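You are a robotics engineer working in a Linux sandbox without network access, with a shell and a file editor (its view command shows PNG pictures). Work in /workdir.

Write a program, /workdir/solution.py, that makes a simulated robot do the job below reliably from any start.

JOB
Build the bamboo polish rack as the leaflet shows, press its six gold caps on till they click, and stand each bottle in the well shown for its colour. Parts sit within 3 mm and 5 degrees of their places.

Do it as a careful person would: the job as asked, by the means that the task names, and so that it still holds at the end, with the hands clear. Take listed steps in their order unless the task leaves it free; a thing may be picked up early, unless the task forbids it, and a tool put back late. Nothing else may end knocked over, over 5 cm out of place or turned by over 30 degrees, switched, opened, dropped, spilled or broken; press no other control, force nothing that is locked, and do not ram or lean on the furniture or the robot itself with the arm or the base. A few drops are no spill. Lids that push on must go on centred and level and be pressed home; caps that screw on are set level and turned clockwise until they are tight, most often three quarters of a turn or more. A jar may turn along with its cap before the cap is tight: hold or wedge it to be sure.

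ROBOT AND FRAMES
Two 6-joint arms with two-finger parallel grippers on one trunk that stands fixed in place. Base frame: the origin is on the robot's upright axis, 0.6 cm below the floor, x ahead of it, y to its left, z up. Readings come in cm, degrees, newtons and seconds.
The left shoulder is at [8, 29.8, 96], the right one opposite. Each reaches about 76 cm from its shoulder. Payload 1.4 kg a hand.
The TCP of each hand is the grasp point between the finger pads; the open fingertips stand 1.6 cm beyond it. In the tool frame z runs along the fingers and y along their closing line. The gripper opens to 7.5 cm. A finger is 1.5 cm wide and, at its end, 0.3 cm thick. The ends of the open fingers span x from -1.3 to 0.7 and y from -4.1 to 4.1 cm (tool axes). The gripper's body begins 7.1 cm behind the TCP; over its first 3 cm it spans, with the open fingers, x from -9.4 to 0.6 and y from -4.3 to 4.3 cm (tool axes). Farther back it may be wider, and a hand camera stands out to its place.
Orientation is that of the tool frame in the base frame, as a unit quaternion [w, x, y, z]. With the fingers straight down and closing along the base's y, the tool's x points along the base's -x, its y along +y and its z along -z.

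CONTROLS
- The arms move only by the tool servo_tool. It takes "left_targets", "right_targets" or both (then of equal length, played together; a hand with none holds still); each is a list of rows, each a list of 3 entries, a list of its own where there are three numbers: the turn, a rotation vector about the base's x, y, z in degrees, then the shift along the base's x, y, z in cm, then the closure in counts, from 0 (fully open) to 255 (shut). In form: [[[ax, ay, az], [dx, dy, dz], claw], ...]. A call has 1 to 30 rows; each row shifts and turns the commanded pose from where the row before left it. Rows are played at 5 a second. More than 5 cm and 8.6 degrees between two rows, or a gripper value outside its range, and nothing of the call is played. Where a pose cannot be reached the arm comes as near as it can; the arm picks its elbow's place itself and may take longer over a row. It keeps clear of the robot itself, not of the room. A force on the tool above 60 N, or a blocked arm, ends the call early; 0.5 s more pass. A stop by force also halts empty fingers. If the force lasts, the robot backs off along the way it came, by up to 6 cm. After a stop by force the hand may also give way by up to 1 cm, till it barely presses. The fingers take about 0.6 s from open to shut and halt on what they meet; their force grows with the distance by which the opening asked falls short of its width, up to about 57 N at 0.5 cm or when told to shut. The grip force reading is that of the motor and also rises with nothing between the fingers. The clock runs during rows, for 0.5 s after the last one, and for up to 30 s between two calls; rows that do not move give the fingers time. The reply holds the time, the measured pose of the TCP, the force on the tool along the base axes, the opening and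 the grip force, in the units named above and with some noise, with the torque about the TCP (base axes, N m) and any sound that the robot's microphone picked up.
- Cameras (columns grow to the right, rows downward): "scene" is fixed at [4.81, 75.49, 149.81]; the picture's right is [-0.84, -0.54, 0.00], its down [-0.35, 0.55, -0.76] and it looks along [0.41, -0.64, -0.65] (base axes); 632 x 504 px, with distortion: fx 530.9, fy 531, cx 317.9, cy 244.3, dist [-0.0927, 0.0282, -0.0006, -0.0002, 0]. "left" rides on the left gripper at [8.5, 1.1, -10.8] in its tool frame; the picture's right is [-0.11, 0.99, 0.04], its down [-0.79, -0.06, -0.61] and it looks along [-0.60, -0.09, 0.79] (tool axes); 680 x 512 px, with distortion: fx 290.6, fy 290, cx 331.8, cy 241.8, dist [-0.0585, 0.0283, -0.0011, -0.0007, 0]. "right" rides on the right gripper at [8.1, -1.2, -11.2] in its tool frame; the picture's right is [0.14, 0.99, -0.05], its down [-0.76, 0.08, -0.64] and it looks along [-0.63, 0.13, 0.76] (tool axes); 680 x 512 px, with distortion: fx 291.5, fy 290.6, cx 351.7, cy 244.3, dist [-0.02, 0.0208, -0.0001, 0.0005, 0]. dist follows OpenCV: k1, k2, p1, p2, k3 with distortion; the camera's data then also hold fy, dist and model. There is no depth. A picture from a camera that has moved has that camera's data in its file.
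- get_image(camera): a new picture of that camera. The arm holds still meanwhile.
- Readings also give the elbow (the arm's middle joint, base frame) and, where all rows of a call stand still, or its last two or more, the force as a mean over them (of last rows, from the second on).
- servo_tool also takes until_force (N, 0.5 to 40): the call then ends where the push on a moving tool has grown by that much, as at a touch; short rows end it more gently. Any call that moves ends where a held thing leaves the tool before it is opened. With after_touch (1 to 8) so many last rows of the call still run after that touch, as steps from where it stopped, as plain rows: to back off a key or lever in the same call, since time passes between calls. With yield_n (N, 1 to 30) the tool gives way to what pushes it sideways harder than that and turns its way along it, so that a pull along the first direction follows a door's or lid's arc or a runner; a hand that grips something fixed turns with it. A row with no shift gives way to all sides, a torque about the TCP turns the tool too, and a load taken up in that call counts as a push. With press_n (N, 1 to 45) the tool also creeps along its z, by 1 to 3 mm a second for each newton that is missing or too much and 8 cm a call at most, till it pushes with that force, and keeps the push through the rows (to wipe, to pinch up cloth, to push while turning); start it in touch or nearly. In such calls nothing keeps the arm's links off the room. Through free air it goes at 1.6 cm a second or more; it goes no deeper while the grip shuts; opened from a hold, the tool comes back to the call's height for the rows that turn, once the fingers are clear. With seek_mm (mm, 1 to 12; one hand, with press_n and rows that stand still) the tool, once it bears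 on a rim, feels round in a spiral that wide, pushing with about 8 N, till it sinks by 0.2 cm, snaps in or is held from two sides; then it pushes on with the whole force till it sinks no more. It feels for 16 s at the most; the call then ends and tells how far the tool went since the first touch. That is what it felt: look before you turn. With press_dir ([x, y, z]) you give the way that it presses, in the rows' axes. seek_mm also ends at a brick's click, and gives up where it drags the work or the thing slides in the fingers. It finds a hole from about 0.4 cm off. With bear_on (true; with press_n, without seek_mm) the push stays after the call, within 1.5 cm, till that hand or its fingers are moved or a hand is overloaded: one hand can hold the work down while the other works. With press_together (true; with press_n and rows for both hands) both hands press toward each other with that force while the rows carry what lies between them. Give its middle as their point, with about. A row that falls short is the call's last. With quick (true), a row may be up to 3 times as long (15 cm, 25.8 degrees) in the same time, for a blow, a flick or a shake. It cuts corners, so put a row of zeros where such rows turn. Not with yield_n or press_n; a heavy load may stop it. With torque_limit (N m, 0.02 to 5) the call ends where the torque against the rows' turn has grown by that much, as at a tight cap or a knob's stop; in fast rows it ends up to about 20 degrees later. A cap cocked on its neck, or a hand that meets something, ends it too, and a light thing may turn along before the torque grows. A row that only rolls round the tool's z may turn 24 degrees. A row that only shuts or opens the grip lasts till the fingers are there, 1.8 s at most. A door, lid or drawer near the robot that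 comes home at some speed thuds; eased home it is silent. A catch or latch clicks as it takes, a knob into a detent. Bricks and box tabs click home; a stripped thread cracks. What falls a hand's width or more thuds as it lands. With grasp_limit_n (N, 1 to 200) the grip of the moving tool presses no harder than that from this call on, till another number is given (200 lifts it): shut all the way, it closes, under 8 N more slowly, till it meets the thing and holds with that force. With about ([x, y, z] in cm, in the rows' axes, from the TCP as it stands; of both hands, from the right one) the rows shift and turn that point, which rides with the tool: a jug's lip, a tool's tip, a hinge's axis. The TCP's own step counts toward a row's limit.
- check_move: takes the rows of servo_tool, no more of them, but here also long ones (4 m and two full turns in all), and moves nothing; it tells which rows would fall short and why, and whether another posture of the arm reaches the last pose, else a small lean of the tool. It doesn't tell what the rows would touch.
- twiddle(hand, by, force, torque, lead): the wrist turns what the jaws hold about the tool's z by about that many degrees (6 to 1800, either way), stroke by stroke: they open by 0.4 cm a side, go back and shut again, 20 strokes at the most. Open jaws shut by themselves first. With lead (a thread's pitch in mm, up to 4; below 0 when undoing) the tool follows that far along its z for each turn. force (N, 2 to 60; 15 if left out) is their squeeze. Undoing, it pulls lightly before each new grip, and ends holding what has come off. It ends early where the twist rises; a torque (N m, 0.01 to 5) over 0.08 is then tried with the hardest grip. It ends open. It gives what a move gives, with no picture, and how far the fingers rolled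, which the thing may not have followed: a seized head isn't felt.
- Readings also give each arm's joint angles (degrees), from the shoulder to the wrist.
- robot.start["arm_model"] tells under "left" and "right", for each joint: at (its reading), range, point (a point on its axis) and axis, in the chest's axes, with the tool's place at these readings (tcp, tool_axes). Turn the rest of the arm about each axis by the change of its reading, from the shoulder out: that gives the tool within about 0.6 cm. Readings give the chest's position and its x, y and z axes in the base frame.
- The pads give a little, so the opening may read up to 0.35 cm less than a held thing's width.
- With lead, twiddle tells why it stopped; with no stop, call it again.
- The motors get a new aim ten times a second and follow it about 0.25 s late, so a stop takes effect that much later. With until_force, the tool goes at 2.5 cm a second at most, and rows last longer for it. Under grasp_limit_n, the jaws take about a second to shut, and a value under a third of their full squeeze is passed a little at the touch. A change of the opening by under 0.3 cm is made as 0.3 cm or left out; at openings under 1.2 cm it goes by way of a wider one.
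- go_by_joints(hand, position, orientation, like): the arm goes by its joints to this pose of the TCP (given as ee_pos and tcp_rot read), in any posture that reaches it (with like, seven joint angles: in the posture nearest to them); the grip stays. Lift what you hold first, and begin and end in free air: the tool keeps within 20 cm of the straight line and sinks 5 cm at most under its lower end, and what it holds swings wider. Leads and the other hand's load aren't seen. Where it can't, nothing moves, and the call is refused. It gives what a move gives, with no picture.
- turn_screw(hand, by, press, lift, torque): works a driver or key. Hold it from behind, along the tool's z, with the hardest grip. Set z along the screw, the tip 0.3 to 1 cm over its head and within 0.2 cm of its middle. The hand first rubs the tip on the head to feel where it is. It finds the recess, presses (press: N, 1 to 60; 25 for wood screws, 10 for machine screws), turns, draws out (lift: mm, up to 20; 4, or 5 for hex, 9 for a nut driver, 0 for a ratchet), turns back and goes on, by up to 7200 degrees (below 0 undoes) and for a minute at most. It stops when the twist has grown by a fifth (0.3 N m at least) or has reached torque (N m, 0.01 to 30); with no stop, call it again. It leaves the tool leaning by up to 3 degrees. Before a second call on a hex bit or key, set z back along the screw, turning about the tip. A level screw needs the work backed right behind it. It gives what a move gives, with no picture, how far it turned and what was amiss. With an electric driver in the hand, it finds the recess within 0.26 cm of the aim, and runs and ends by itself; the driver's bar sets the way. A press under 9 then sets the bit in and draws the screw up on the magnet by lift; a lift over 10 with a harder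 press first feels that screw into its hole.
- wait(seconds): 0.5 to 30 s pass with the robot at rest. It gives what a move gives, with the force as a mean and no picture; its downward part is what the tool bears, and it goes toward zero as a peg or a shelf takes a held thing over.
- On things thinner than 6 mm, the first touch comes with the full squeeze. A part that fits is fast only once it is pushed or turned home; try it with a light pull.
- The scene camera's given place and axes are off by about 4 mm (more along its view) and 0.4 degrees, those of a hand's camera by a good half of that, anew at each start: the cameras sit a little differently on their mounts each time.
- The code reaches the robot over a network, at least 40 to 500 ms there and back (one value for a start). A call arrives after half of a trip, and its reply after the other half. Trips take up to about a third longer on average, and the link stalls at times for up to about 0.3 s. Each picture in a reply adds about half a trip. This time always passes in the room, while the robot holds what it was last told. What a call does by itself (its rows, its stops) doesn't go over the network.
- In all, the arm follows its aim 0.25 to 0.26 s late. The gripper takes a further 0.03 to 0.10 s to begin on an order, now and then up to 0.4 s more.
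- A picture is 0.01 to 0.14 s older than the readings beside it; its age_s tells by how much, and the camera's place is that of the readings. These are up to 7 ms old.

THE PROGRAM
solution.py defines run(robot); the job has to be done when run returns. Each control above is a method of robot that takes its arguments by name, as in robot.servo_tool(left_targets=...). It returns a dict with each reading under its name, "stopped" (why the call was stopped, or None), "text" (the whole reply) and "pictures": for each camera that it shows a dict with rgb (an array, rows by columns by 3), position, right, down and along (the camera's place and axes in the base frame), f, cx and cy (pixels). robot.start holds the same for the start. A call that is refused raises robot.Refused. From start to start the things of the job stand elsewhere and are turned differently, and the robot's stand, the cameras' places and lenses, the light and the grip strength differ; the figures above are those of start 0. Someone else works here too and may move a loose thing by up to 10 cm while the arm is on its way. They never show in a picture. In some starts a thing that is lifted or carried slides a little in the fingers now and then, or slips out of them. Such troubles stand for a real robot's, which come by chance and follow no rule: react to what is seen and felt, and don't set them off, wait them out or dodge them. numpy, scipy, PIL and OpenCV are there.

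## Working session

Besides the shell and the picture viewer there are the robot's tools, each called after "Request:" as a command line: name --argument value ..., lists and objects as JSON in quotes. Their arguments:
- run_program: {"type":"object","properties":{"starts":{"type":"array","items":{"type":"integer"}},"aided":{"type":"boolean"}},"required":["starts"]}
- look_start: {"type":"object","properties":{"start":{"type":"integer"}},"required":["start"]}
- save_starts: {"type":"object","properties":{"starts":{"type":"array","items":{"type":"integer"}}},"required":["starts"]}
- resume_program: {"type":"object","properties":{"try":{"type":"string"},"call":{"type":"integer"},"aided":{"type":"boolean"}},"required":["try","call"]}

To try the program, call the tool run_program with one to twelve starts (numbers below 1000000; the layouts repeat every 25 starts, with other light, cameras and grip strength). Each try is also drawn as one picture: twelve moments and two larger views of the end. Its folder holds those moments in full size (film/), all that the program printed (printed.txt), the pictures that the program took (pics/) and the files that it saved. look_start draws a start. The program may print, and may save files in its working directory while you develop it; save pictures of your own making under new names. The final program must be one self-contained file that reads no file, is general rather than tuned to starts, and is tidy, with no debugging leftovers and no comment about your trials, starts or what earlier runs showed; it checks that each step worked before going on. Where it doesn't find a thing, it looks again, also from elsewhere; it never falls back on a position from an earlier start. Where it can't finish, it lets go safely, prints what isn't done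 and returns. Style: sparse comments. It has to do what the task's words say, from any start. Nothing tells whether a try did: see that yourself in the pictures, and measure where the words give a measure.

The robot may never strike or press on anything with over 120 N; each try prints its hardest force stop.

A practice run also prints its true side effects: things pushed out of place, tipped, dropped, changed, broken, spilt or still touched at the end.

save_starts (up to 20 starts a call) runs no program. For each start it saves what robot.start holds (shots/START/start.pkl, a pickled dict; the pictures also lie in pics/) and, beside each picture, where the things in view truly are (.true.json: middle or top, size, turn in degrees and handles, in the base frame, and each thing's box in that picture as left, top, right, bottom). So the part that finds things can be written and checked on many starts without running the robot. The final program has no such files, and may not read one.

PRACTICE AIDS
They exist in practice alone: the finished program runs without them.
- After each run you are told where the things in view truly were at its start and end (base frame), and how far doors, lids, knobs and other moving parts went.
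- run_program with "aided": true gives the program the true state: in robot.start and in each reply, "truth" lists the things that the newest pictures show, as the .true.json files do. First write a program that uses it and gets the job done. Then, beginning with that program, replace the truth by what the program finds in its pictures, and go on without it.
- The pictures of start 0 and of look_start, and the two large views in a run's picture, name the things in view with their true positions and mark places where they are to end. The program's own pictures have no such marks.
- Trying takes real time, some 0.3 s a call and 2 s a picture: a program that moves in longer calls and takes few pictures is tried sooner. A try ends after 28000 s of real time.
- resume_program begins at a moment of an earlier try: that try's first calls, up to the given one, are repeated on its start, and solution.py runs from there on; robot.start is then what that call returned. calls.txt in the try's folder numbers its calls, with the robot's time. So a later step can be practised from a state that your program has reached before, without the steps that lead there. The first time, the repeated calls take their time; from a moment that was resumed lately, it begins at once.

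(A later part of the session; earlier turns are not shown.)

```bash
cd /workdir && cat parts/c_view.py parts/d_world.py
```

```text
# ---------------------------------------------------------------- pictures

class View:
    """One picture from a hand camera, with the joint readings that it was taken at."""

    def __init__(self, hand, picture, q, width):
        self.hand, self.q, self.width = hand, q, width
        self.focal = np.array([picture["f"], picture.get("fy", picture["f"])])
        self.centre = np.array([picture["cx"], picture["cy"]])
        self.dist = np.array(picture.get("dist", np.zeros(5)), float)
        self.rgb = np.asarray(picture["rgb"], np.uint8)
        self.size = np.array(self.rgb.shape[1::-1])
        self.play = np.zeros(6)
        self.pose = self.clear = self.barely_clear = self.grey = None
        self.cache, self.fits = {}, {}

    def project(self, points):
        """Pixels of points given in the camera's frame."""
        z = np.maximum(points[..., 2], 0.05)
        x, y = points[..., 0] / z, points[..., 1] / z
        r = np.minimum(x * x + y * y, 4)
        k1, k2, p1, p2 = self.dist[:4]
        gain = 1 + k1 * r + k2 * r * r + np.clip(2 * (p1 * y + p2 * x), -0.1, 0.1)
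        return np.stack([x * gain + p2 * r, y * gain + p1 * r], -1) * self.focal + self.centre

    def pixels(self, points):
        return self.project(apply(inv(self.pose), points))

    def rays(self, uv):
        camera = np.array([[self.focal[0], 0, self.centre[0]], [0, self.focal[1], self.centre[1]], [0, 0, 1]])
        flat = cv2.undistortPoints(np.asarray(uv, float).reshape(-1, 1, 2), camera, self.dist)[:, 0]
        return np.c_[flat, np.ones(len(flat))]

    def cover(self, hulls, grow):
        """Mask of convex pieces given in the camera's frame."""
        mask = np.zeros(self.rgb.shape[:2], np.uint8)
        for hull in hulls:
            if hull[:, 2].min() > 1:
                cv2.fillConvexPoly(mask, cv2.convexHull(self.project(hull).round().astype(np.int32)), 1)
        return cv2.dilate(mask, np.ones((2 * grow + 1, 2 * grow + 1), np.uint8)) > 0

    def hide_gripper(self, camera_in_tool):
        pieces = finger_pieces(self.width) + [lattice((-8, -0.5), (-4, 4), (-10, -14))]
        uncovered = ~self.cover([apply(inv(camera_in_tool), piece) for piece in pieces], 0)
        margin = cv2.distanceTransform(np.pad(uncovered[1:-1, 1:-1], 1).astype(np.uint8), cv2.DIST_C, 3)
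        self.clear, self.barely_clear = margin > 4, margin > 1

    def at(self, image, uv, *layer):
        column, row = (np.clip(uv[..., k] + 0.5, 0, self.size[k] - 1).astype(int) for k in (0, 1))
        return image[(*layer, row, column)]

    def kept(self, key, make):
        if key not in self.cache:
            self.cache[key] = make()
        return self.cache[key]

    @functools.lru_cache(1)
    def smooth(self):
        return cv2.GaussianBlur(self.rgb.astype(np.float32), (0, 0), 0.7)

    @functools.lru_cache(1)
    def gilding(self):
        """The picture without its grey, in which gold stands out from the table and from shadows."""
        return cv2.transform(self.smooth(), np.tile((0.9, 0, -0.9 * np.exp(self.grey[0] + self.grey[1])), (3, 1)))

    def tones(self):
        """Logarithms of red to green, green to blue and brightness."""
        r, g, b = cv2.split(np.log(self.smooth() + 4))
        return np.dstack([r - g, g - b, np.maximum(np.maximum(r, g), b)])

    def paint(self, name):
        """1 where the picture shows that paint, -1 where it doesn't, 0 where the gripper is in the way."""
        def make():
            red, yellow, light = cv2.split(self.tones() - self.grey.astype(np.float32))
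            tint = np.hypot(red, yellow)
            dark = (light < -0.6) & (tint < 0.25 - 0.15 * np.minimum(light + 1, 0))
            if name == "wood":
                match = (red > 0.03) & (red < 0.55) & (yellow > 0.2) & (red + yellow > 0.36) & (yellow > 0.9 * red)
            elif name == "dark":
                # A bottle's black cap glints, and from overhead its coloured top hides it.
                dark = cv2.morphologyEx(dark.astype(np.uint8), cv2.MORPH_CLOSE, np.ones((7, 7), np.uint8)) > 0
                below = ring((0, 0, -100), 48, 24)[:, :3] @ self.pose[:3, :3]
                return (2 * dark.astype(np.int8) - 1) * (self.clear & (dark | ~self.cover([np.maximum(below, (-999, -999, 5))], 0)))
            elif name == "table":
                match = (tint < 0.13) & (light > -0.55) & (light < 0.35)
            else:
                match = ~dark
            return (2 * match.astype(np.int8) - 1) * self.clear
        return self.kept(name, make)

    def votes(self, name, points, mask):
        uv = self.pixels(points)
        return self.at(self.paint(name), uv).astype(int) * self.at(mask, uv)

    def edge_distances(self, golden):
        """For six directions of an edge's normal, the distance to the nearest such edge."""
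        def make():
            dx, dy = (cv2.Sobel(self.gilding() if golden else self.smooth(), cv2.CV_32F, *order) for order in ((1, 0), (0, 1)))
            rows, columns = np.nonzero(cv2.Canny(dx.astype(np.int16), dy.astype(np.int16), 35, 70, L2gradient=True))
            dx, dy = dx[rows, columns], dy[rows, columns]
            angle = np.arctan2(2 * (dx * dy).sum(1), (dx * dx - dy * dy).sum(1)) / 2 / RAD
            maps = np.ones((6, *self.rgb.shape[:2]), np.uint8)
            for k, layer in enumerate(maps):
                alike = np.abs(wrap(angle - 30 * k, 180)) < 27
                layer[rows[alike], columns[alike]] = 0
                layer[:] = np.minimum(4 * cv2.distanceTransform(layer, cv2.DIST_L2, 3), 255)
            return maps
        return self.kept(("edges", golden), make)

    def find_edges(self, uv, normal, reach, golden):
        """Offset along each normal to the most likely edge within reach, and whether there is one."""
        steps = np.arange(-np.ceil(reach.max()) - 1, np.ceil(reach.max()) + 1.01, 0.5)
        spots = uv[:, None] + steps[:, None] * normal[:, None]
        image, profile = self.gilding() if golden else self.smooth(), 0
        for aside in (-1.2, 0, 1.2):
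            spot = (spots + aside * (normal[:, None, ::-1] * (1, -1))).astype(np.float32)
            profile = profile + cv2.remap(image, spot, None, cv2.INTER_CUBIC, borderMode=cv2.BORDER_REPLICATE) / 3
        slope = np.linalg.norm(profile[:, 2:] - profile[:, :-2], axis=2)
        before, here, after, steps = slope[:, :-2], slope[:, 1:-1], slope[:, 2:], steps[2:-2]
        peak = (here >= before) & (here > after) & (here > 6) & (np.abs(steps) <= reach[:, None])
        score = peak * np.minimum(here, 25) * np.exp(-0.5 * (steps / (0.6 * reach[:, None])) ** 2)
        best = np.arange(len(uv)), score.argmax(1)
        bend = np.minimum(before[best] - 2 * here[best] + after[best], -1e-6)
        return steps[best[1]] + np.clip(0.25 * (before[best] - after[best]) / bend, -0.5, 0.5), score[best] > 0


# ---------------------------------------------------------------- what is where

RESTING = np.array([0.15, 0.15, 0, 0, 0, 0.02])


def on_table(reach, turn):
    """Uncertainty of a thing that lies flat, as a twist in level axes."""
    return RESTING + (0, 0, turn, reach, reach, 0)


def after_slide(shape):
    """Uncertainty of a thing that has slid between the pads, as a twist in tool axes."""
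    reach = min(0.8, 0.3 * shape.radius)
    return np.array([0.3, 6, 0.3, reach, 0.02, reach])


class Thing:
    """A part. Its pose is kept relative to its carrier: the table (None), a hand (its name) or the base."""

    def __init__(self, shape, index):
        self.shape, self.slots = shape, slice(index, index + 6)
        self.carrier = self.local = self.fit = self.colour = None
        self.in_holder = self.lost = self.missed = self.just_found = False

    def fits_worse(self, wooden, turned):
        """Whether the last picture showed less than that share of its edges."""
        return self.fit is not None and self.fit < (wooden if self.shape.period else turned)


class World:
    """A Kalman filter over the arms' kinematic errors and the poses of the parts, fed by edges in the pictures."""

    HEIGHT, SCALE, STAND_LIMIT, FIXED = 0, 1, 2, 59
    ARM = {"left": slice(3, 31), "right": slice(31, 59)}
    OFFSET, SAG, STAND, MOUNT, PLAY = slice(0, 6), slice(6, 10), slice(10, 16), slice(16, 22), slice(22, 28)
    ARM_DOUBT = np.array([0.7, 1, 1, 4, 3, 3, 0.3, 0.5, 2, 3, 0.3, 0.6, 0.5, 1.5, 1.5, 1.0,
                          0.25, 0.25, 0.25, 0.2, 0.2, 0.3, 0.12, 0.05, 0.05, 0.1, 0.14, 0.14])

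    def __init__(self, brackets):
        self.brackets = brackets
        self.forget()

    def forget(self):
        self.things, self.grey, self.furniture, self.right_limit = [], {}, [], -50.0
        self.x = np.zeros(self.FIXED)
        self.x[:3] = 74.5, 0.96, 8.9
        self.P = np.diag(np.r_[1.5, 0.03, 0.3, self.ARM_DOUBT, self.ARM_DOUBT] ** 2)
        for hand in SIGN:
            self.x[self.ARM[hand]][self.SAG] = 0.4, 0.6, 3.8, 6.0
            # However the joints err, the fingertips are read to within about a centimetre.
            A = self.arm_jacobians(hand, np.array([0, 20, 95, 65, 0, 0]))[0][3:]
            A[:, self.HEIGHT] = 0
            self.P -= self.P @ A.T @ np.linalg.solve(A @ self.P @ A.T + 0.5 * np.eye(3), A @ self.P)
        self.first_doubt = self.P.copy()

    @property
    def scale(self):
        return self.x[self.SCALE]

    def joint_errors(self, hand, q):
        """Offsets, sag, and a misplaced stand, which the joints follow only up to a limit."""
        errors = self.x[self.ARM[hand]]
        stand = np.linalg.solve(jacobian(hand, q), errors[self.STAND])
        stand /= max(1, np.abs(stand).max() / self.x[self.STAND_LIMIT])
        return errors[self.OFFSET] + errors[self.PLAY] + stand + (0, *errors[self.SAG] * gravity_load(q), 0)

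    def links(self, hand, q):
        return raised(np.array(links(hand, q + self.joint_errors(hand, q))), -self.x[self.HEIGHT])

    def tool(self, hand, q):
        """Where the tool truly is at these joint readings."""
        return self.links(hand, q)[-1]

    def joints(self, hand, T, rounds=2):
        """The readings at which the tool truly is at T, or None out of reach."""
        q = true = ik(hand, raised(T, self.x[self.HEIGHT]))
        if not within_limits(true, -1):
            return None
        for _ in range(rounds):
            q = true - self.joint_errors(hand, np.maximum(q, LOW_LIMIT - 4))
        return q

    def bracket(self, hand):
        return self.brackets[hand] @ nudge(self.x[self.ARM[hand]][self.MOUNT])

    def arm_jacobians(self, hand, q):
        """Twists of the tool and of the camera, each in its own frame, for a change of each state."""
        tool = self.tool(hand, q)
        J = np.zeros((6, len(self.P)))
        for k in [self.HEIGHT, *range(self.FIXED)[self.ARM[hand]]]:
            self.x[k] += 1e-4
            D = inv(tool) @ self.tool(hand, q)
            self.x[k] -= 1e-4
            J[:, k] = np.array([D[2, 1] / RAD, D[0, 2] / RAD, D[1, 0] / RAD, *D[:3, 3]]) / 1e-4
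        camera = adjoint(inv(self.bracket(hand))) @ J
        camera[:, self.ARM[hand]][:, self.MOUNT] = np.eye(6)
        return J, camera

    def all(self, shape):
        return [thing for thing in self.things if thing.shape is shape]

    def place_of(self, thing, tool=None):
        if thing.carrier is None:
            return thing.local
        return (tool if thing.carrier in SIGN else thing.carrier.local) @ thing.local

    def middle_of(self, thing):
        return apply(self.place_of(thing), thing.shape.middle * self.scale)

    def top_of(self, thing):
        """Where a finger that comes down over the part's middle meets it."""
        top = apply(self.place_of(thing), thing.shape.skin * self.scale)[:, 2].max()
        return np.r_[self.middle_of(thing)[:2], top - (SHELF_TOP - WELL_FLOOR) * self.scale * (thing.shape is SHELF)]

    def standing(self):
        return [thing for thing in self.things if not (thing.carrier in SIGN or thing.lost or thing.carrier and thing.carrier.lost)]

    def placed(self):
        return [(thing.shape, self.place_of(thing)) for thing in self.standing()]

    def fixtures(self):
        return [(WALL, shift(0, self.right_limit, 0))] + self.furniture

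    def add(self, shape, T, doubt):
        thing = Thing(shape, len(self.P))
        self.P = np.pad(self.P, (0, 6))
        self.things.append(thing)
        self.put(thing, None, T, doubt)
        return thing

    def put(self, thing, carrier, local, doubt):
        thing.carrier, thing.local = carrier, local
        thing.lost = thing.missed = thing.in_holder = False
        self.P[thing.slots] = self.P[:, thing.slots] = 0
        self.loosen(thing, doubt)

    def loosen(self, thing, doubt, pivot=None):
        """Adds uncertainty, given as a twist along the carrier's axes about the pivot."""
        A = adjoint(inv(thing.local) @ shift(*(thing.local[:3, 3] if pivot is None else pivot))) * doubt
        self.P[thing.slots, thing.slots] += A @ A.T

    def fade(self, factor):
        """Trusts all that was learnt that many times less, though no less than at the start."""
        self.P = self.P * factor
        A = np.eye(len(self.P))[:self.FIXED]
        self.P -= self.P @ A.T @ np.linalg.solve(A @ self.P @ A.T + self.first_doubt / (1 - 1 / factor), A @ self.P)

    def age(self, held):
        """Lets old pictures count for less, and allows for a slip of the held part."""
        drift = np.r_[0, 0, 0, self.ARM_DOUBT, self.ARM_DOUBT] * 0.004
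        self.P[:self.FIXED, :self.FIXED] += np.diag(drift ** 2)
        for thing in self.standing():
            self.loosen(thing, np.array([0.02, 0.02, 0.03, 0.015, 0.015, 0.002]) * (0.4 if thing.carrier else 1))
        if held:
            self.loosen(held, np.array([0.05, 0.5, 0.05, 0.04, 0.005, 0.04]), np.zeros(3))

    def carried(self, thing, tool_J):
        """The twist that a change of each state gives a part by way of its carrier."""
        if thing.carrier in SIGN:
            return adjoint(inv(thing.local)) @ tool_J
        A = np.zeros((6, len(self.P)))
        if thing.carrier:
            A[:, thing.carrier.slots] = adjoint(inv(thing.local))
        return A

    def hand_over(self, thing, carrier, hand, q):
        """Passes a part to or from the hand, keeping what is known of its pose."""
        tool, tool_J = self.tool(hand, q), self.arm_jacobians(hand, q)[0]
        T, F = self.place_of(thing, tool), np.eye(len(self.P))
        F[thing.slots] += self.carried(thing, tool_J)
        thing.carrier, thing.local, thing.in_holder = carrier, np.eye(4), False
        thing.local = inv(self.place_of(thing, tool)) @ T
        F[thing.slots] -= self.carried(thing, tool_J)
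        self.P = F @ self.P @ F.T

    def reframe(self, thing, turn):
        """Turns a symmetrical part's frame within it."""
        F = np.eye(len(self.P))
        F[thing.slots, thing.slots] = adjoint(inv(turn))
        thing.local, self.P = thing.local @ turn, F @ self.P @ F.T

    def constrain(self, thing, local, free, doubt, pivot):
< truncated lines 311-433 >
...) if thing.carrier or thing.in_holder else on_table(0.6, 3))

    def notice_gaps(self, view):
        """Marks the loose parts as lost in whose places the picture shows the bare table."""
        eye = view.pose[:3, 3]
        for thing in self.standing():
            if not thing.carrier and thing.fits_worse(0.5, 0.3) and np.linalg.norm(self.middle_of(thing) - eye) < 40:
                core = next(iter(thing.shape.core.values())) * self.scale
                votes = view.votes("table", apply(thing.local, core), view.clear)
                thing.lost = (votes > 0).mean() > (0.3 if thing.shape.period else 0.8)
                if thing.lost: note("GONE", thing.shape.name, self.things.index(thing), thing.fit)  # dev

    def observe(self, view, slack=1):
        """Corrects arm and parts by one picture. Each part's fit becomes the share of its edges that were found."""
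        hand = view.hand
        play = np.arange(self.FIXED)[self.ARM[hand]][self.PLAY]
        self.P[play] = self.P[:, play] = 0
        self.P[play, play] = (slack * self.ARM_DOUBT[self.PLAY]) ** 2
        self.locate(view)
        tool_J, camera_J = self.arm_jacobians(hand, view.q)
        present = self.standing() + [thing for thing in self.things if thing.carrier == hand]
        prior_x, prior_places = self.x.copy(), [thing.local for thing in self.things]
        for thing in self.things:
            thing.fit = None

        def assume(change):
            self.x = prior_x + change[:self.FIXED]
            for thing, local in zip(self.things, prior_places):
                thing.local = local @ nudge(change[thing.slots])
            tool = self.tool(hand, view.q)
            view.pose, view.play = tool @ self.bracket(hand), self.x[play]
            places = {thing: self.place_of(thing, tool) for thing in present}
            solids = [(thing.shape, T) for thing, T in places.items()]
            return places, solids + self.furniture + [(HOLDER_RAILS, T) for thing, T in places.items() if thing.in_holder]

        def relative_jacobian(thing):
            A = self.carried(thing, tool_J) - adjoint(inv(places[thing]) @ view.pose) @ camera_J
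            A[:, thing.slots] += np.eye(6)
            return A

        change, doubt = np.zeros(len(self.P)), self.P
        places, solids = assume(change)
        shown = {}
        for thing in present:
            if np.linalg.norm(places[thing][:3, 3] - view.pose[:3, 3]) < 58:
                count = len(self.visible_outline(view, thing.shape, places[thing], solids, thing.carrier == hand)[0])
                if count >= (25 if thing.shape.period else 8):
                    shown[thing] = count
        reach = {}
        for thing in sorted(shown, key=shown.get, reverse=True):
            A = relative_jacobian(thing)
            spread = A @ doubt @ A.T
            zoom = view.focal[0] / np.linalg.norm(apply(places[thing], thing.shape.middle) - view.pose[:3, 3])
            reach[thing] = 2.5 * self.scatter(thing.shape, spread) * zoom
            if reach[thing] > 8:
                others = [solid for solid in solids if solid[1] is not places[thing] or solid[0] is HOLDER_RAILS]
                T, _, edge = self.settle(thing.shape, places[thing], spread, [view], others, count=800, rounds=7)
                if edge > 0.4:
                    noise = np.diag(np.repeat([(2 / zoom / thing.shape.radius / RAD) ** 2, (1 / zoom) ** 2], 3))
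                    gain = doubt @ A.T @ np.linalg.inv(spread + noise)
                    change, doubt = change + gain @ twist_of(inv(places[thing]) @ T), doubt - gain @ A @ doubt
                    places, solids = assume(change)

        rounds = 5 if max(reach.values(), default=0) > 4 else 3
        information = np.zeros_like(self.P)
        for step in range(rounds):
            blocks = []
            for thing in shown:
                points, uv, normal = self.visible_outline(view, thing.shape, places[thing], solids, thing.carrier == hand)
                points, uv, normal = (part[lone_edges(uv, normal)] for part in (points, uv, normal))
                if len(points) < 6:
                    continue
                span = max(2.0, np.clip(reach[thing], 3, 7) * 0.65 ** step)
                offset, found = view.find_edges(uv, normal, np.full(len(uv), span), not thing.carrier and thing.shape is CAP)
                thing.fit = np.mean(found & (np.abs(offset) < 1.2))
                if step >= rounds - 1 and thing.fit < 0.3:
                    continue
                seen = inv(view.pose) @ places[thing]
                moved = view.project(apply(seen, points[:, None] + 0.01 * np.eye(3))) - uv[:, None]
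                slope = (moved * normal[:, None]).sum(2) / 0.01
                rows = np.c_[np.cross(points, slope) * RAD, slope, (slope * points).sum(1) / self.scale]
                A = np.vstack([relative_jacobian(thing), np.eye(len(self.P))[self.SCALE]])
                noise = span / 4 * (1.5 if thing.shape.period else 2.5) * max(1, found.sum() / 50) ** 0.5
                blocks.append((A, rows[found], offset[found] + rows[found] @ (A @ change), span / 3.5, noise))
            for _ in range(3):
                information, pull = np.zeros_like(self.P), np.zeros(len(self.P))
                for A, rows, target, soft, noise in blocks:
                    weight = 1 / (1 + ((target - rows @ (A @ change)) / soft) ** 2) / noise ** 2
                    information += A.T @ ((rows.T * weight) @ rows) @ A
                    pull += A.T @ (rows.T @ (weight * target))
                change = np.linalg.solve(np.eye(len(pull)) + self.P @ information, self.P @ pull)
            places, solids = assume(change)
        P = np.linalg.solve(np.eye(len(change)) + self.P @ information, self.P)
        self.P = (P + P.T) / 2
        counts = {thing: min(count, 80) for thing, count in shown.items() if thing.fit is not None}
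        return sum(thing.fit * count for thing, count in counts.items()) / max(1, sum(counts.values()))

    def search(self, shape, views, rests, most, cells, spread=(0.3, 0.3, 3, 0.4, 0.4, 0.1), least=(0.3, 0.55)):
        """Poses of up to so many parts of this shape, over these spots of the table, that no known part accounts for."""
        placed = self.placed() + self.furniture * (shape is CAP)
        known = [apply(T, hull * self.scale) for other, T in placed if (shape, other) != (BOTTLE, BASE) for hull in other.hulls]
        masks = [~view.cover([apply(inv(view.pose), hull) for hull in known], 2) for view in views]
        heart = next(iter(shape.core.values())).mean(0) * self.scale
        guesses = []
        for rest in rests:
            rest = pose(rest[:3, :3], rest[:3, 3] * self.scale)
            spots = cells
            for name, core in list(shape.core.items())[:None if rest[2, 2] > 0.9 else 1]:
                height = UP * apply(rest, core.mean(0) * self.scale)[2]
                votes = np.array([view.votes(name, spots + height, mask) for view, mask in zip(views, masks)])
                spots = spots[votes.sum(0) > 0.2 * np.abs(votes).sum(0) + min(1.0, 0.3 * len(views))]
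            spots = spots + UP * apply(rest, heart)[2]
            if shape is CAP:
                around = spots[:, None] + ring((0, 0, 0), 2.3, 8)[:, :3]
                spots = spots[(sum(view.votes("wood", around, mask) for view, mask in zip(views, masks)) > 0).sum(1) < 3]
            elif shape.period:
                # A wall may have the wood's colour, but then it goes on upward.
                above = np.array([view.votes("wood", spots + UP * z, mask) for view, mask in zip(views, masks) for z in (6, 8, 10)])
                spots = spots[above.sum(0) < 0.7 * np.abs(above).sum(0) + 1.5]
            spots = np.random.default_rng(0).permutation(spots)[:4000]
            period = shape.period if abs(rest[2, 2]) > 0.9 else 360
            for yaw in np.arange(0, period or 1, 6 if shape.period else 15):
                R = rz(yaw) @ rest[:3, :3]
                poses = np.tile(pose(R), (len(spots), 1, 1))
                poses[:, :3, 3] = spots - R @ heart
                guesses.append(poses)
        guesses = np.concatenate(guesses)
        guesses = guesses[self.plausible(shape, guesses, views, masks)]
        paint = self.agreement(shape, guesses, views, masks=masks)[0]
        corners = apply_all(guesses, shape.skin[::1 + len(shape.skin) // 8])
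        tried = []
        core = np.vstack(list(shape.core.values())) * self.scale
        while len(tried) < 12 + 6 * most and len(paint) and paint.max() > 0.3:
            k = paint.argmax()
            A = adjoint(pose(guesses[k][:3, :3].T)) * spread
            near = self.best_views(views, guesses[k])
            T, _, edge = result = self.settle(shape, guesses[k], A @ A.T, near, placed, masks, 160, 3)
            if edge > least[1] - 0.15:
                T, _, edge = result = self.settle(shape, T, A @ A.T / 3, near, placed, masks, 160, 4)
            tried.append(result)
            paint[np.linalg.norm(corners - corners[k], axis=2).max(1) < 1.0 + 0.1 * shape.radius] = -1
            if edge < 0.06 and shape.period:
                paint[np.linalg.norm((corners - corners[k]).mean(1), axis=1) < 6] = -1
            if edge > 0.7:
                inside = shape.distance(apply_all(inv(T) @ guesses, core).reshape(-1, 3) / self.scale) < 0.4
                paint[inside.reshape(len(guesses), -1).mean(1) > 0.3] = -1
        found = []
        for T, paint, edge in sorted(tried, key=lambda result: -0.5 * result[1] - result[2]):
            apart = all(other.distance(apply(inv(U) @ T, core) / self.scale).min() > 0.1
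                        for other, U in placed + [(shape, U) for U, _ in found])
            if paint > least[0] and edge > least[1] + 0.4 * max(0, 0.8 - paint) and apart and len(found) < most:
                found.append((T, 0.5 * paint + edge))
        return found

    def search_tumbled(self, shape, last, views):
        """The best pose, with its score, near the last one for a part that may lie or lean on others."""
        def cells(points):
            return np.clip((points - middle)[..., :2] * 4 + 100, 0, 199).astype(np.int32)

        def apart(poses):
            points = apply_all(poses, core).reshape(-1, 3)
            shares = [(other.distance(apply(inv(U), points) / s) < 0).reshape(len(poses), len(core)).mean(1) for other, U in placed]
            return np.max([np.zeros(len(poses)), *shares], 0) < 0.3

        def refined(results, count, turn, reach, rounds):
            spread = np.diag(np.repeat([turn, reach], 3) ** 2)
            results = [self.settle(shape, T, spread, views, placed, None, 240, rounds) for T, _ in results[:count]]
            return sorted([(T, 0.5 * paint + edge) for T, paint, edge in results if apart(T[None])[0]], key=lambda result: -result[1])

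        s, middle = self.scale, apply(last, shape.middle * self.scale)
        placed = [(other, U) for other, U in self.placed() if np.linalg.norm((U[:3, 3] - middle)[:2]) < 16 + other.radius + shape.radius]
        core = np.vstack(list(shape.core.values())) * s
        relief = np.zeros((200, 200), np.float32)
        for hull in sorted((apply(T, hull * s) for other, T in placed for hull in other.hulls), key=lambda hull: hull[:, 2].max()):
            cv2.fillConvexPoly(relief, cv2.convexHull(cells(hull)), hull[:, 2].max())
        offsets = np.arange(-8, 8.1, 0.4 if shape is CAP else 0.8)
        guesses = [(last, np.inf)]
        for R in tumbles(shape, last):
            poses = np.tile(pose(R), (len(offsets) ** 2, 1, 1))
            poses[:, :3, 3] = middle + lattice(offsets, offsets, [0]) - R @ shape.middle * s
            skin = apply_all(poses, shape.skin * s)
            column, row = cells(skin).transpose(2, 0, 1)
            on_top, on_ground = (relief[row, column] - skin[..., 2]).max(1), -skin[..., 2].min(1)
            poses = np.concatenate([poses, poses])
            poses[:, 2, 3] += np.r_[on_top - 0.03 * shape.radius, on_ground + HOLDER_TOP]
            paint = self.agreement(shape, poses, views)[0]
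            if shape is BOTTLE:
                paint[paint > 0.3] *= apart(poses[paint > 0.3])
            poses = poses[paint > max(0.3, paint.max() - 0.3)]
            if len(poses):
                T = poses[len(poses) // 4]
                outlines = [[part[::2] for part in self.visible_outline(view, shape, T, [(shape, T)])] for view in views]
                score = (0.5, 1) @ np.array(self.agreement(shape, poses, views, outlines, 5 + shape.radius))
                guesses.append((poses[score.argmax()], score.max()))
        guesses = sorted(guesses, key=lambda guess: -guess[1])
        return refined(refined(refined(guesses, 80, 6, 0.5, 3), 16, 3, 0.3, 5), 5, 1.5, 0.15, 5)[:1]

    def plausible(self, shape, guesses, views, masks):
        """Indices of the best guesses by a quick test of a few inner points."""
        name, core = next(iter(shape.core.items()))
        order = np.argsort(-np.linalg.norm(core - core.mean(0), axis=1))
        keep, misses = np.arange(len(guesses)), np.zeros(len(guesses))
        for tested, point in enumerate(core[order] * self.scale):
            spots = guesses[keep, :3, :3] @ point + guesses[keep, :3, 3]
            misses[keep] += sum(view.votes(name, spots, mask) for view, mask in zip(views, masks)) < 0
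            keep = keep[misses[keep] <= 2 + 0.15 * tested]
        return keep[np.argsort(misses[keep] + np.random.default_rng(0).random(len(keep)))[:6000]]

    @staticmethod
    def best_views(views, T):
        """The nearest few views of a place, and a spread of the others."""
        showing = [view for view in views if view.at(view.clear, view.pixels(T[:3, 3]))] or views
        showing = sorted(showing, key=lambda view: np.linalg.norm(view.pose[:3, 3] - T[:3, 3]))
        return showing[:3] + showing[3:11][::1 + len(showing) // 8]


def tumbles(shape, T):
    """The turns in which a part may come to rest when it falls from the pose T."""
    if not shape.period:
        step = 45 if shape is CAP else 18
        return [rz(yaw) @ ry(lean) for lean in range(0, 127, step)
                for yaw in np.linspace(0, 360, 1 + int(360 / step * np.sin(lean * RAD)), endpoint=False)]
    along = np.eye(3)[np.ptp(shape.skin, axis=0).argmax()]
    heading = np.arctan2(*(T[:3, :3] @ along)[1::-1]) / RAD - 90 * along[1]
    return [rz(heading + yaw) @ rot(pitch * np.cross(UP, along)) @ rot(roll * along)
            for yaw, pitch, roll in lattice(range(-45, 46, 15), range(-30, 31, 15), range(-90, 91, 18))]


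def lone_edges(uv, normal):
    """Leaves out edges that run so close beside another that the picture merges them."""
    keep = np.ones(len(uv), bool)
    if len(uv) > 1:
        a, b = cKDTree(uv).query_pairs(12, output_type="ndarray").T
        gap = np.abs(((uv[a] - uv[b]) * normal[a]).sum(1))
        twins = (np.abs((normal[a] * normal[b]).sum(1)) > 0.985) & (gap > 0.8) & (gap < 2.8)
        keep[a[twins]] = keep[b[twins]] = False
    return keep
```

View /workdir/v/m.png

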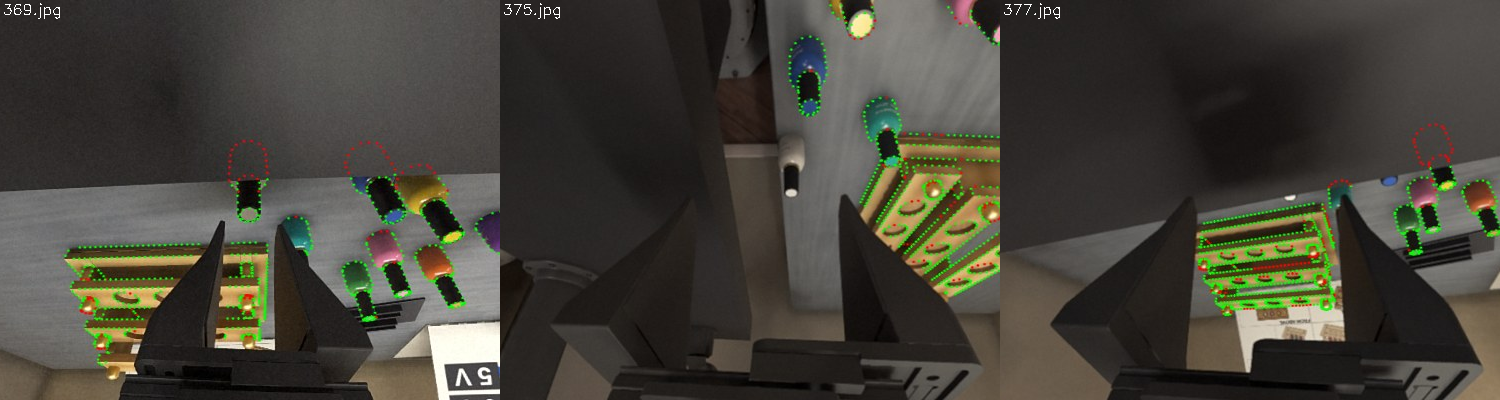

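```bash
cd /workdir; sed -n 183,310p parts/d_world.py; cat lib.py | head -60; cat t63.py
```

```text
    def constrain(self, thing, local, free, doubt, pivot):
        """Moves a part to where its contacts put it; only along the free axes does the earlier uncertainty stay."""
        A, F = adjoint(inv(local) @ shift(*pivot)), np.eye(len(self.P))
        F[thing.slots, thing.slots] = (A * free) @ np.linalg.inv(A)
        thing.local, self.P = local, F @ self.P @ F.T
        self.loosen(thing, np.array(doubt), pivot)

    def locate(self, view):
        """Sets the view's camera pose from the present calibration."""
        self.x[self.ARM[view.hand]][self.PLAY] = view.play
        view.pose = self.tool(view.hand, view.q) @ self.bracket(view.hand)
        view.grey = self.grey.get(view.hand)
        if view.clear is None:
            view.hide_gripper(self.bracket(view.hand))

    def hidden(self, points, eye, placed):
        out = np.zeros(len(points), bool)
        rays = unit(points - eye)
        for shape, T in placed:
            to_middle = apply(T, shape.middle * self.scale) - eye
            near = (to_middle @ to_middle - (rays @ to_middle) ** 2 < shape.radius ** 2) & ~out
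            if near.any():
                out[near] = shape.blocks(apply(inv(T), points[near]) / self.scale, apply(inv(T), eye) / self.scale)
        return out

    def visible_outline(self, view, shape, T, placed, held=False):
        """Local points, pixels and pixel normals of the edges that the view should show."""
        eye = view.pose[:3, 3]
        points, tangents = shape.outline(apply(inv(T), eye) / self.scale)
        points = points * self.scale
        seen = inv(view.pose) @ T
        uv = view.project(apply(seen, points))
        keep = view.at(view.barely_clear if held and shape is CAP else view.clear, uv)
        keep[keep] = ~self.hidden(apply(T, points[keep]), eye, placed)
        points, uv = points[keep], uv[keep]
        normal = unit(view.project(apply(seen, points + 0.02 * tangents[keep])) - uv)[:, ::-1] * (1, -1)
        return points, uv, normal

    def agreement(self, shape, poses, views, outlines=None, blur=3.0, masks=None):
        """How well each pose agrees with the paint in the views and, given outlines, with their edges."""
        paint = {name: np.zeros((2, len(poses))) for name in shape.core}
        edge = np.zeros((2, len(poses)))
        for k, view in enumerate(views):
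            seen = inv(view.pose) @ poses
            for name, points in shape.core.items():
                uv = view.project(apply_all(seen, points * self.scale))
                votes = view.at(view.paint(name), uv) * (view.at(masks[k], uv) if masks else 1)
                paint[name] += votes.mean(1), np.abs(votes).mean(1)
            if outlines and len(outlines[k][0]):
                points, _, normal = outlines[k]
                uv = view.project(apply_all(seen, points))
                layer = np.round(np.arctan2(normal[:, 1], normal[:, 0]) / RAD / 30).astype(int) % 6
                clear = view.at(view.clear, uv)
                near = np.maximum(0, 1 - view.at(view.edge_distances(shape is CAP and poses[0, 2, 3] < BASE_TOP), uv, layer) / (4 * blur))
                edge[0] += np.where(clear, near, 0.3).sum(1)
                edge[1] += len(points)
        return np.min([votes / (count + 0.1) for votes, count in paint.values()], 0), edge[0] / (edge[1] + 1)

    def settle(self, shape, T, spread, views, placed=(), masks=None, count=400, rounds=5):
        """Samples poses round T, ever closer, for the one that agrees best. Gives it with both agreements."""
        random = np.random.default_rng(0)
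        mean, weigh = np.zeros(6), np.linalg.inv(spread + 1e-8 * np.eye(6))
        for _ in range(rounds):
            centre = T @ nudge(mean)
            outlines = [self.visible_outline(view, shape, centre, [(shape, centre), *placed]) for view in views]
            outlines = [[part[::1 + len(part) // 90] for part in outline] for outline in outlines]
            twists = mean + random.standard_normal((count, 6)) @ np.linalg.cholesky(spread + 1e-8 * np.eye(6)).T
            twists[0] = mean
            nearest = min(np.linalg.norm(view.pose[:3, 3] - centre[:3, 3]) for view in views)
            blur = np.clip(1.5 * self.scatter(shape, spread) * views[0].focal[0] / nearest, 3, 40)
            paint, edge = self.agreement(shape, T @ nudges(twists), views, outlines, blur, masks)
            score = 0.5 * paint + edge - 0.002 * ((twists @ weigh) * twists).sum(1)
            best = twists[np.argsort(-score)[:count // 16]]
            mean, spread = best[0], (best - best[0]).T @ (best - best[0]) / len(best) * 0.6 + 0.02 * spread
        paint, edge = self.agreement(shape, (T @ nudge(mean))[None], views, outlines, 3.0, masks)
        return T @ nudge(mean), paint[0], edge[0]

    @staticmethod
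    def scatter(shape, spread):
        """Roughly how far the points of a shape stray under this covariance of its twist."""
        points = shape.skin[::1 + len(shape.skin) // 12] * (1 if shape.period else UP)
        rows = np.concatenate([np.cross(points[:, None], np.eye(3)) * RAD, np.tile(np.eye(3), (len(points), 1, 1))], 2)
        return np.sqrt(max(((rows @ spread) * rows).sum() / len(points) / 2, 0))

    def snapshot(self, views):
        parts = [(thing.local, thing.fit) for thing in self.things]
        return self.x.copy(), self.P.copy(), parts, {view: (view.pose, view.play) for view in views}

    def restore(self, state):
        self.x, self.P = state[0].copy(), state[1].copy()
        for thing, (local, fit) in zip(self.things, state[2]):
            thing.local, thing.fit = local, fit
        for view, (camera, play) in state[3].items():
            view.pose, view.play = camera, play

    def track(self, view):
        """Observes a picture. Where parts don't fit, it tries again, doubting first the arm, then those parts."""
        before = self.snapshot([view])
        quality = self.observe(view)
        best = self.snapshot([view])
        for doubt_arm in (True, False):
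            misfits = [thing for thing in self.things if thing.fits_worse(*((0.8, 0.6) if thing.carrier in SIGN else (0.55, 0.35)))]
            if not misfits or doubt_arm and quality > 0.65:
                continue
            poor = np.mean([thing.fit for thing in misfits])
            self.restore(before)
            if doubt_arm:
                self.fade(6)
            else:
                for thing in misfits:
                    self.distrust(thing)
            other = self.observe(view, 4 if doubt_arm else 1)
            note("  retrack", doubt_arm, [t.shape.name for t in misfits], quality, other)  # dev
            if other > quality and np.mean([thing.fit or 0 for thing in misfits]) > poor + 0.15:
                quality, best = other, self.snapshot([view])
            self.restore(best)
        view.fits = {thing: thing.fit for thing in self.things if thing.fit is not None}
        self.notice_gaps(view)

    def distrust(self, thing):
        if thing.carrier in SIGN:
            self.loosen(thing, after_slide(thing.shape), PAD * UP)
        else:
            self.loosen(thing, np.array([1.5, 1.5, 0.5, 0.1, 0.1, 0.15]) if thing.carrier or thing.in_holder else on_table(0.6, 3))

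    def notice_gaps(self, view):
        """Marks the loose parts as lost in whose places the picture shows the bare table."""
import build,pickle,time,glob,json,os,sys
open('/workdir/v/sol.py','w').write(build.source()); sys.path.insert(0,'/workdir/v')
import sol
from sol import *
from mont import mont
from tab import truth
np.set_printoptions(precision=2,suppress=True,linewidth=170)
def calls(run):
    L=[]
    with open(f'{run}/calls.pkl','rb') as f:
        try:
            while 1: L.append(pickle.load(f))
        except EOFError: return L
_P={}
def picfile(run,n,c=None):
    if n==0: return f'{run}/pics/000_{c}.png'
    if run not in _P:
        N=[c[0] for c in calls(run) if c[1]=='get_image']
        _P[run]=dict(zip(N,sorted(glob.glob(f'{run}/pics/*.png'),key=lambda f:int(os.path.basename(f).split('_')[0]))[-len(N):]))
    return _P[run][n]
def withpics(run,n,r):
    return dict(r,pictures={c:dict(p,rgb=cv2.imread(picfile(run,n,c))[...,::-1].copy()) for c,p in r['pictures'].items()})
class Replay:
    class Refused(Exception): pass
    def __init__(s,run,n=0):
        s.run=run; s.L={c[0]:c for c in calls(run)}; DEV['n']=n; s.start=withpics(run,n,s.L[n][3]) if n==0 else s.L[n][3]
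    def __getattr__(s,name):
        def call(**kw):
            DEV['n']+=1; n,nm,k,r=s.L[DEV['n']]; assert nm==name,(n,nm,name)
            return withpics(s.run,n,r)
        return call
def topmap(b,z=5):
    w=b.world; r=np.clip(b.room,-1,6); im=cv2.resize(np.where(r>0,120+r*15,30).astype(np.uint8),None,fx=z,fy=z,interpolation=0); im=np.dstack([im]*3)
    P=lambda p:((p[:,[1,0]]-(TABLE_AREA[2],TABLE_AREA[0])+.5)*z).astype(np.int32)
    for sh,T in w.furniture: cv2.polylines(im,[cv2.convexHull(P(apply(T,sh.hulls[0])))],True,(0,0,255))
    for t in w.standing():
        c={'base':(60,150,220),'side':(20,70,140),'shelf':(80,190,240),'cap':(0,255,255),'bottle':(200,0,200)}[t.shape.name]
        for h in t.shape.hulls: cv2.fillConvexPoly(im,cv2.convexHull(P(apply(w.place_of(t),h*w.scale))),c)
    return im[::-1,::-1].copy()
def swatch(tones):
    t=np.array(tones); c=np.exp(np.c_[-t[:,1],0*t[:,0],t[:,0]]); c=c/c.max(1,keepdims=True)*np.exp(t[:,2:])*130
    return cv2.resize(np.clip(c,0,255).astype(np.uint8).reshape(3,3,3),None,fx=25,fy=25,interpolation=0)
def tracks(run,first=None):
    """per servo call: n, hand, commanded joints per row, reached joints before and after"""
    C=(calls(first[0])[:first[1]+1] if first else [])+calls(run)[1 if first else 0:]; cmd={h:read_pose(C[0][3],h) for h in SIGN}; last=C[0][3]; out=[]
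    for n,name,kw,r in C[1:]:
        if name!='servo_tool': continue
        for h in SIGN:
            if h+'_targets' in kw:
                Q=[ik(h,cmd[h])]
                for a,d,c in kw[h+'_targets']: cmd[h]=pose(rot(a)@cmd[h][:3,:3],cmd[h][:3,3]+d); Q.append(ik(h,cmd[h]))
                if all(q is not None for q in Q): out.append((n,h,np.array(Q),ik(h,read_pose(last,h)),ik(h,read_pose(r,h))))
        last=r
    return out
def viewof(run,n,w,width=None):
    C={c[0]:c for c in calls(run)}; r=withpics(run,n,C[n][3]); h,p=next(iter(r['pictures'].items()))
    k=n
    while C[k][1]=='get_image': k-=1
    v=View(h,p,ik(h,camera_pose(p)@inv(w.brackets[h])),C[k][3][h+'_grip_width']); w.locate(v); return v
def crop(im,c,z,r=(340,256)):
from lib import *
sol.note=lambda *a:None
for n in (403,461,489,582,639,658,679):
    b,th,views=load(f'runs/053_start111/state/{n}_search.pkl'); w=b.world
    last=w.middle_of(th)*(1,1,.3)
    cells=spots_in(TABLE_AREA,.4); cells=cells[b.room_at(cells)>-2.5]; cells=cells[np.linalg.norm(cells-last,axis=1)<18]
    for v in views: w.locate(v)
    f=w.search(BOTTLE,views,BOTTLE.rests,3,cells,(1.5,1.5,4,.6,.6,.1),(0.0,0.1))
    print(n,[(T[:3,3],round(lean_of(T)),round(float(s),2)) for T,s in f])
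    T,_=w.search_tumbled(BOTTLE,w.place_of(th),views)[0]
    print('  tumbled',T[:3,3],lean_of(T).round(),round(_,2))
    yaw=np.arctan2(T[1,2],T[0,2])/RAD
    for lean,z in ((90,1.43),(100,1.9)):
        U=pose(rz(yaw)@ry(lean),(T[0,3],T[1,3],z*w.scale)); A=adjoint(pose(U[:3,:3].T))*(0.1,0.1,4,.5,.5,.02)
        U,p,e=w.settle(BOTTLE,U,A@A.T,views,w.placed(),None,300,6); print('   ',lean,U[:3,3],round(p,2),round(e,2))
```

```bash
cd /workdir; grep -n -B3 -A22 "def body_gap" parts/*.py | cut -d- -f3- | cut -c1-170; cat parts/b_shapes.py | head -75; sed -n 60,100p lib.py
```

```text
    return q is not None and np.minimum(q - LOW_LIMIT, HIGH_LIMIT - q).min() > margin


parts/a_math.py:190:def body_gap(q):
    """Room between the hand and the robot's trunk, its own arm and the parked one, less the controller's margins."""
    upper, fore, wrist, _, tool = links("left", q)
    points, mount = np.vstack([apply(tool, BODY_BALLS[:, :3]), apply(wrist, WRIST_MOTOR)]), mount_of("left")
    x, y, z = (points - mount).T
    trunk = np.linalg.norm(np.maximum([x - 9.8, np.abs(z + 13.9) - 3.1], 0), axis=0)
    parked = np.linalg.norm(np.maximum([x - 30, 58.5 - np.abs(y), -1 - z], 0), axis=0)
    column = distance_to_line(points, mount - 12 * UP, mount + 0.6 * UP) - 5.6
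    own = distance_to_line(points, upper[:3, 3], fore[:3, 3]) - 3
    return (np.min([trunk, parked, column, own], 0) - np.r_[BODY_BALLS[:, 3], WRIST_MOTOR_RADIUS]).min()


def gravity_load(q):
    """Torque of the arm's own weight on the shoulder, elbow, pitch and yaw joints, in kg m."""
    upper, fore, pitch, yaw = np.array([q[1], q[1] + q[2] - ELBOW_BEND, q[1] + q[2] + q[3], q[4]]) * RAD
    wrist = 0.144 * np.sin(pitch)
    elbow = wrist + 0.505 * np.sin(fore)
    return np.array([elbow + 0.845 * np.sin(upper), elbow, wrist, 0.08 * np.sin(yaw) * np.cos(pitch)])


def tool_rot(heading, tilt, roll=0.0):
    """Fingers down, then tilted so that they point toward the heading."""
    return rz(heading) @ ry(180 - tilt) @ rz(roll)


# ---------------------------------------------------------------- the parts, at their nominal size

BASE_TOP, SLOT_FLOOR, SLOT_X = 1.7, 0.7, 9.4
ROW_Y, STEP_TOP, PEG_HEIGHT, PEG_RADIUS = (-5.0, 0.0, 5.0), (2.8, 5.4, 8.0), 1.95, 0.3
SHELF_TOP, WELL_FLOOR, WELL_X = 1.2, 0.4, (-5.0, 0.0, 5.0)
BOTTLE_RADIUS, HOLDER_TOP = 1.45, 0.5
PAD, FINGERTIPS = 1.0, np.array([0.05, 0, 1.6])


def line(a, b):
    a, b = np.array(a, float), np.array(b, float)
    count = max(2, int(np.linalg.norm(b - a) / 0.7))
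    along = (np.arange(count)[:, None] + 0.5) / count * 0.92 + 0.04
    return np.hstack([a + along * (b - a), np.tile(unit(b - a), (count, 1))])


def loop(corners):
    return np.vstack([line(a, b) for a, b in zip(corners, np.roll(corners, 1, 0))])


def prism(corners, depth):
    corners = np.array(corners, float)
    return np.vstack([loop(corners), loop(corners + depth)] + [line(c, c + depth) for c in corners])


def oblong(half_x, half_y, z=0.0, x=0.0):
    return [(x - half_x, -half_y, z), (x + half_x, -half_y, z), (x + half_x, half_y, z), (x - half_x, half_y, z)]


def ring(centre, radius, count):
    a = np.arange(count) * 2 * np.pi / count
    return np.c_[np.array(centre) + radius * np.c_[np.cos(a), np.sin(a), 0 * a], -np.sin(a), np.cos(a), 0 * a]


class Shape:
    """A kind of part: boxes and turned pieces, its sharp edges, inner points by paint, and the ways it can rest."""

    def __init__(self, name, period, core, rests, boxes=(), turned=(), edges=()):
        self.name, self.period, self.core, self.rests = name, period, core, rests
        self.edges = np.vstack([np.zeros((0, 6)), *edges])
        self.turned = [(np.array([0, y, 0.0]), np.array(profile)) for y, profile in turned]
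        solids = [(*low, *high, False) for low, high in boxes]
        for (_, y, _), profile in self.turned:
            r = profile[:, 0].max()
            solids.append((-r, y - r, profile[0, 1], r, y + r, profile[-1, 1], True))
        solids = np.array(solids, float)
        self.centres, self.halves = (solids[:, :3] + solids[:, 3:6]) / 2, (solids[:, 3:6] - solids[:, :3]) / 2
        self.is_round = solids[:, 6] > 0
        self.hulls = [lattice(*zip(low, high)) for low, high in boxes]
        self.hulls += [np.vstack([ring(foot + UP * z, r, 8)[:, :3] for r, z in profile]) for foot, profile in self.turned]
        self.skin = np.vstack(self.hulls + [self.edges[::2, :3]])
        self.middle = (self.skin.min(0) + self.skin.max(0)) / 2
        self.radius = np.linalg.norm(self.skin - self.middle, axis=1).max()

    def outline(self, eye):
        """Points and tangents on the edges and on the silhouette as seen from the eye."""
        found = [self.edges]
        for foot, profile in self.turned:
            sight = unit(eye - foot - UP * profile[:, 1].mean())
            across = unit([-sight[1], sight[0] + 1e-6, 0])
            k = np.diff(profile[:, 1]).argmax()
            for side in (-across, across):
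                found.append(line(*(foot + r * side + z * UP for r, z in profile[k:k + 2])))
            count = int(3 + 4 * profile[k, 0]) if len(self.turned) > 1 else 11
            a = (np.arange(2 * count)[:, None] + 0.5) * np.pi / count
            out = np.cos(a) * across + np.sin(a) * np.cross(sight, across)
            flat = np.hypot(out[:, 0], out[:, 1])
            r, z = profile[(np.c_[flat, out[:, 2]] @ profile.T).argmax(1)].T
            found.append(np.c_[foot + np.c_[out[:, :2] * (r / flat)[:, None], z], np.cross(out, sight)])
        found = np.vstack(found)
        return found[:, :3], found[:, 3:]

    def blocks(self, points, eye):
def crop(im,c,z,r=(340,256)):
    im=cv2.copyMakeBorder(im,r[1],r[1],r[0],r[0],0); x,y=np.clip((np.array(c)*z).astype(int),0,(680*z,512*z)); return im[y:y+2*r[1],x:x+2*r[0]]
```

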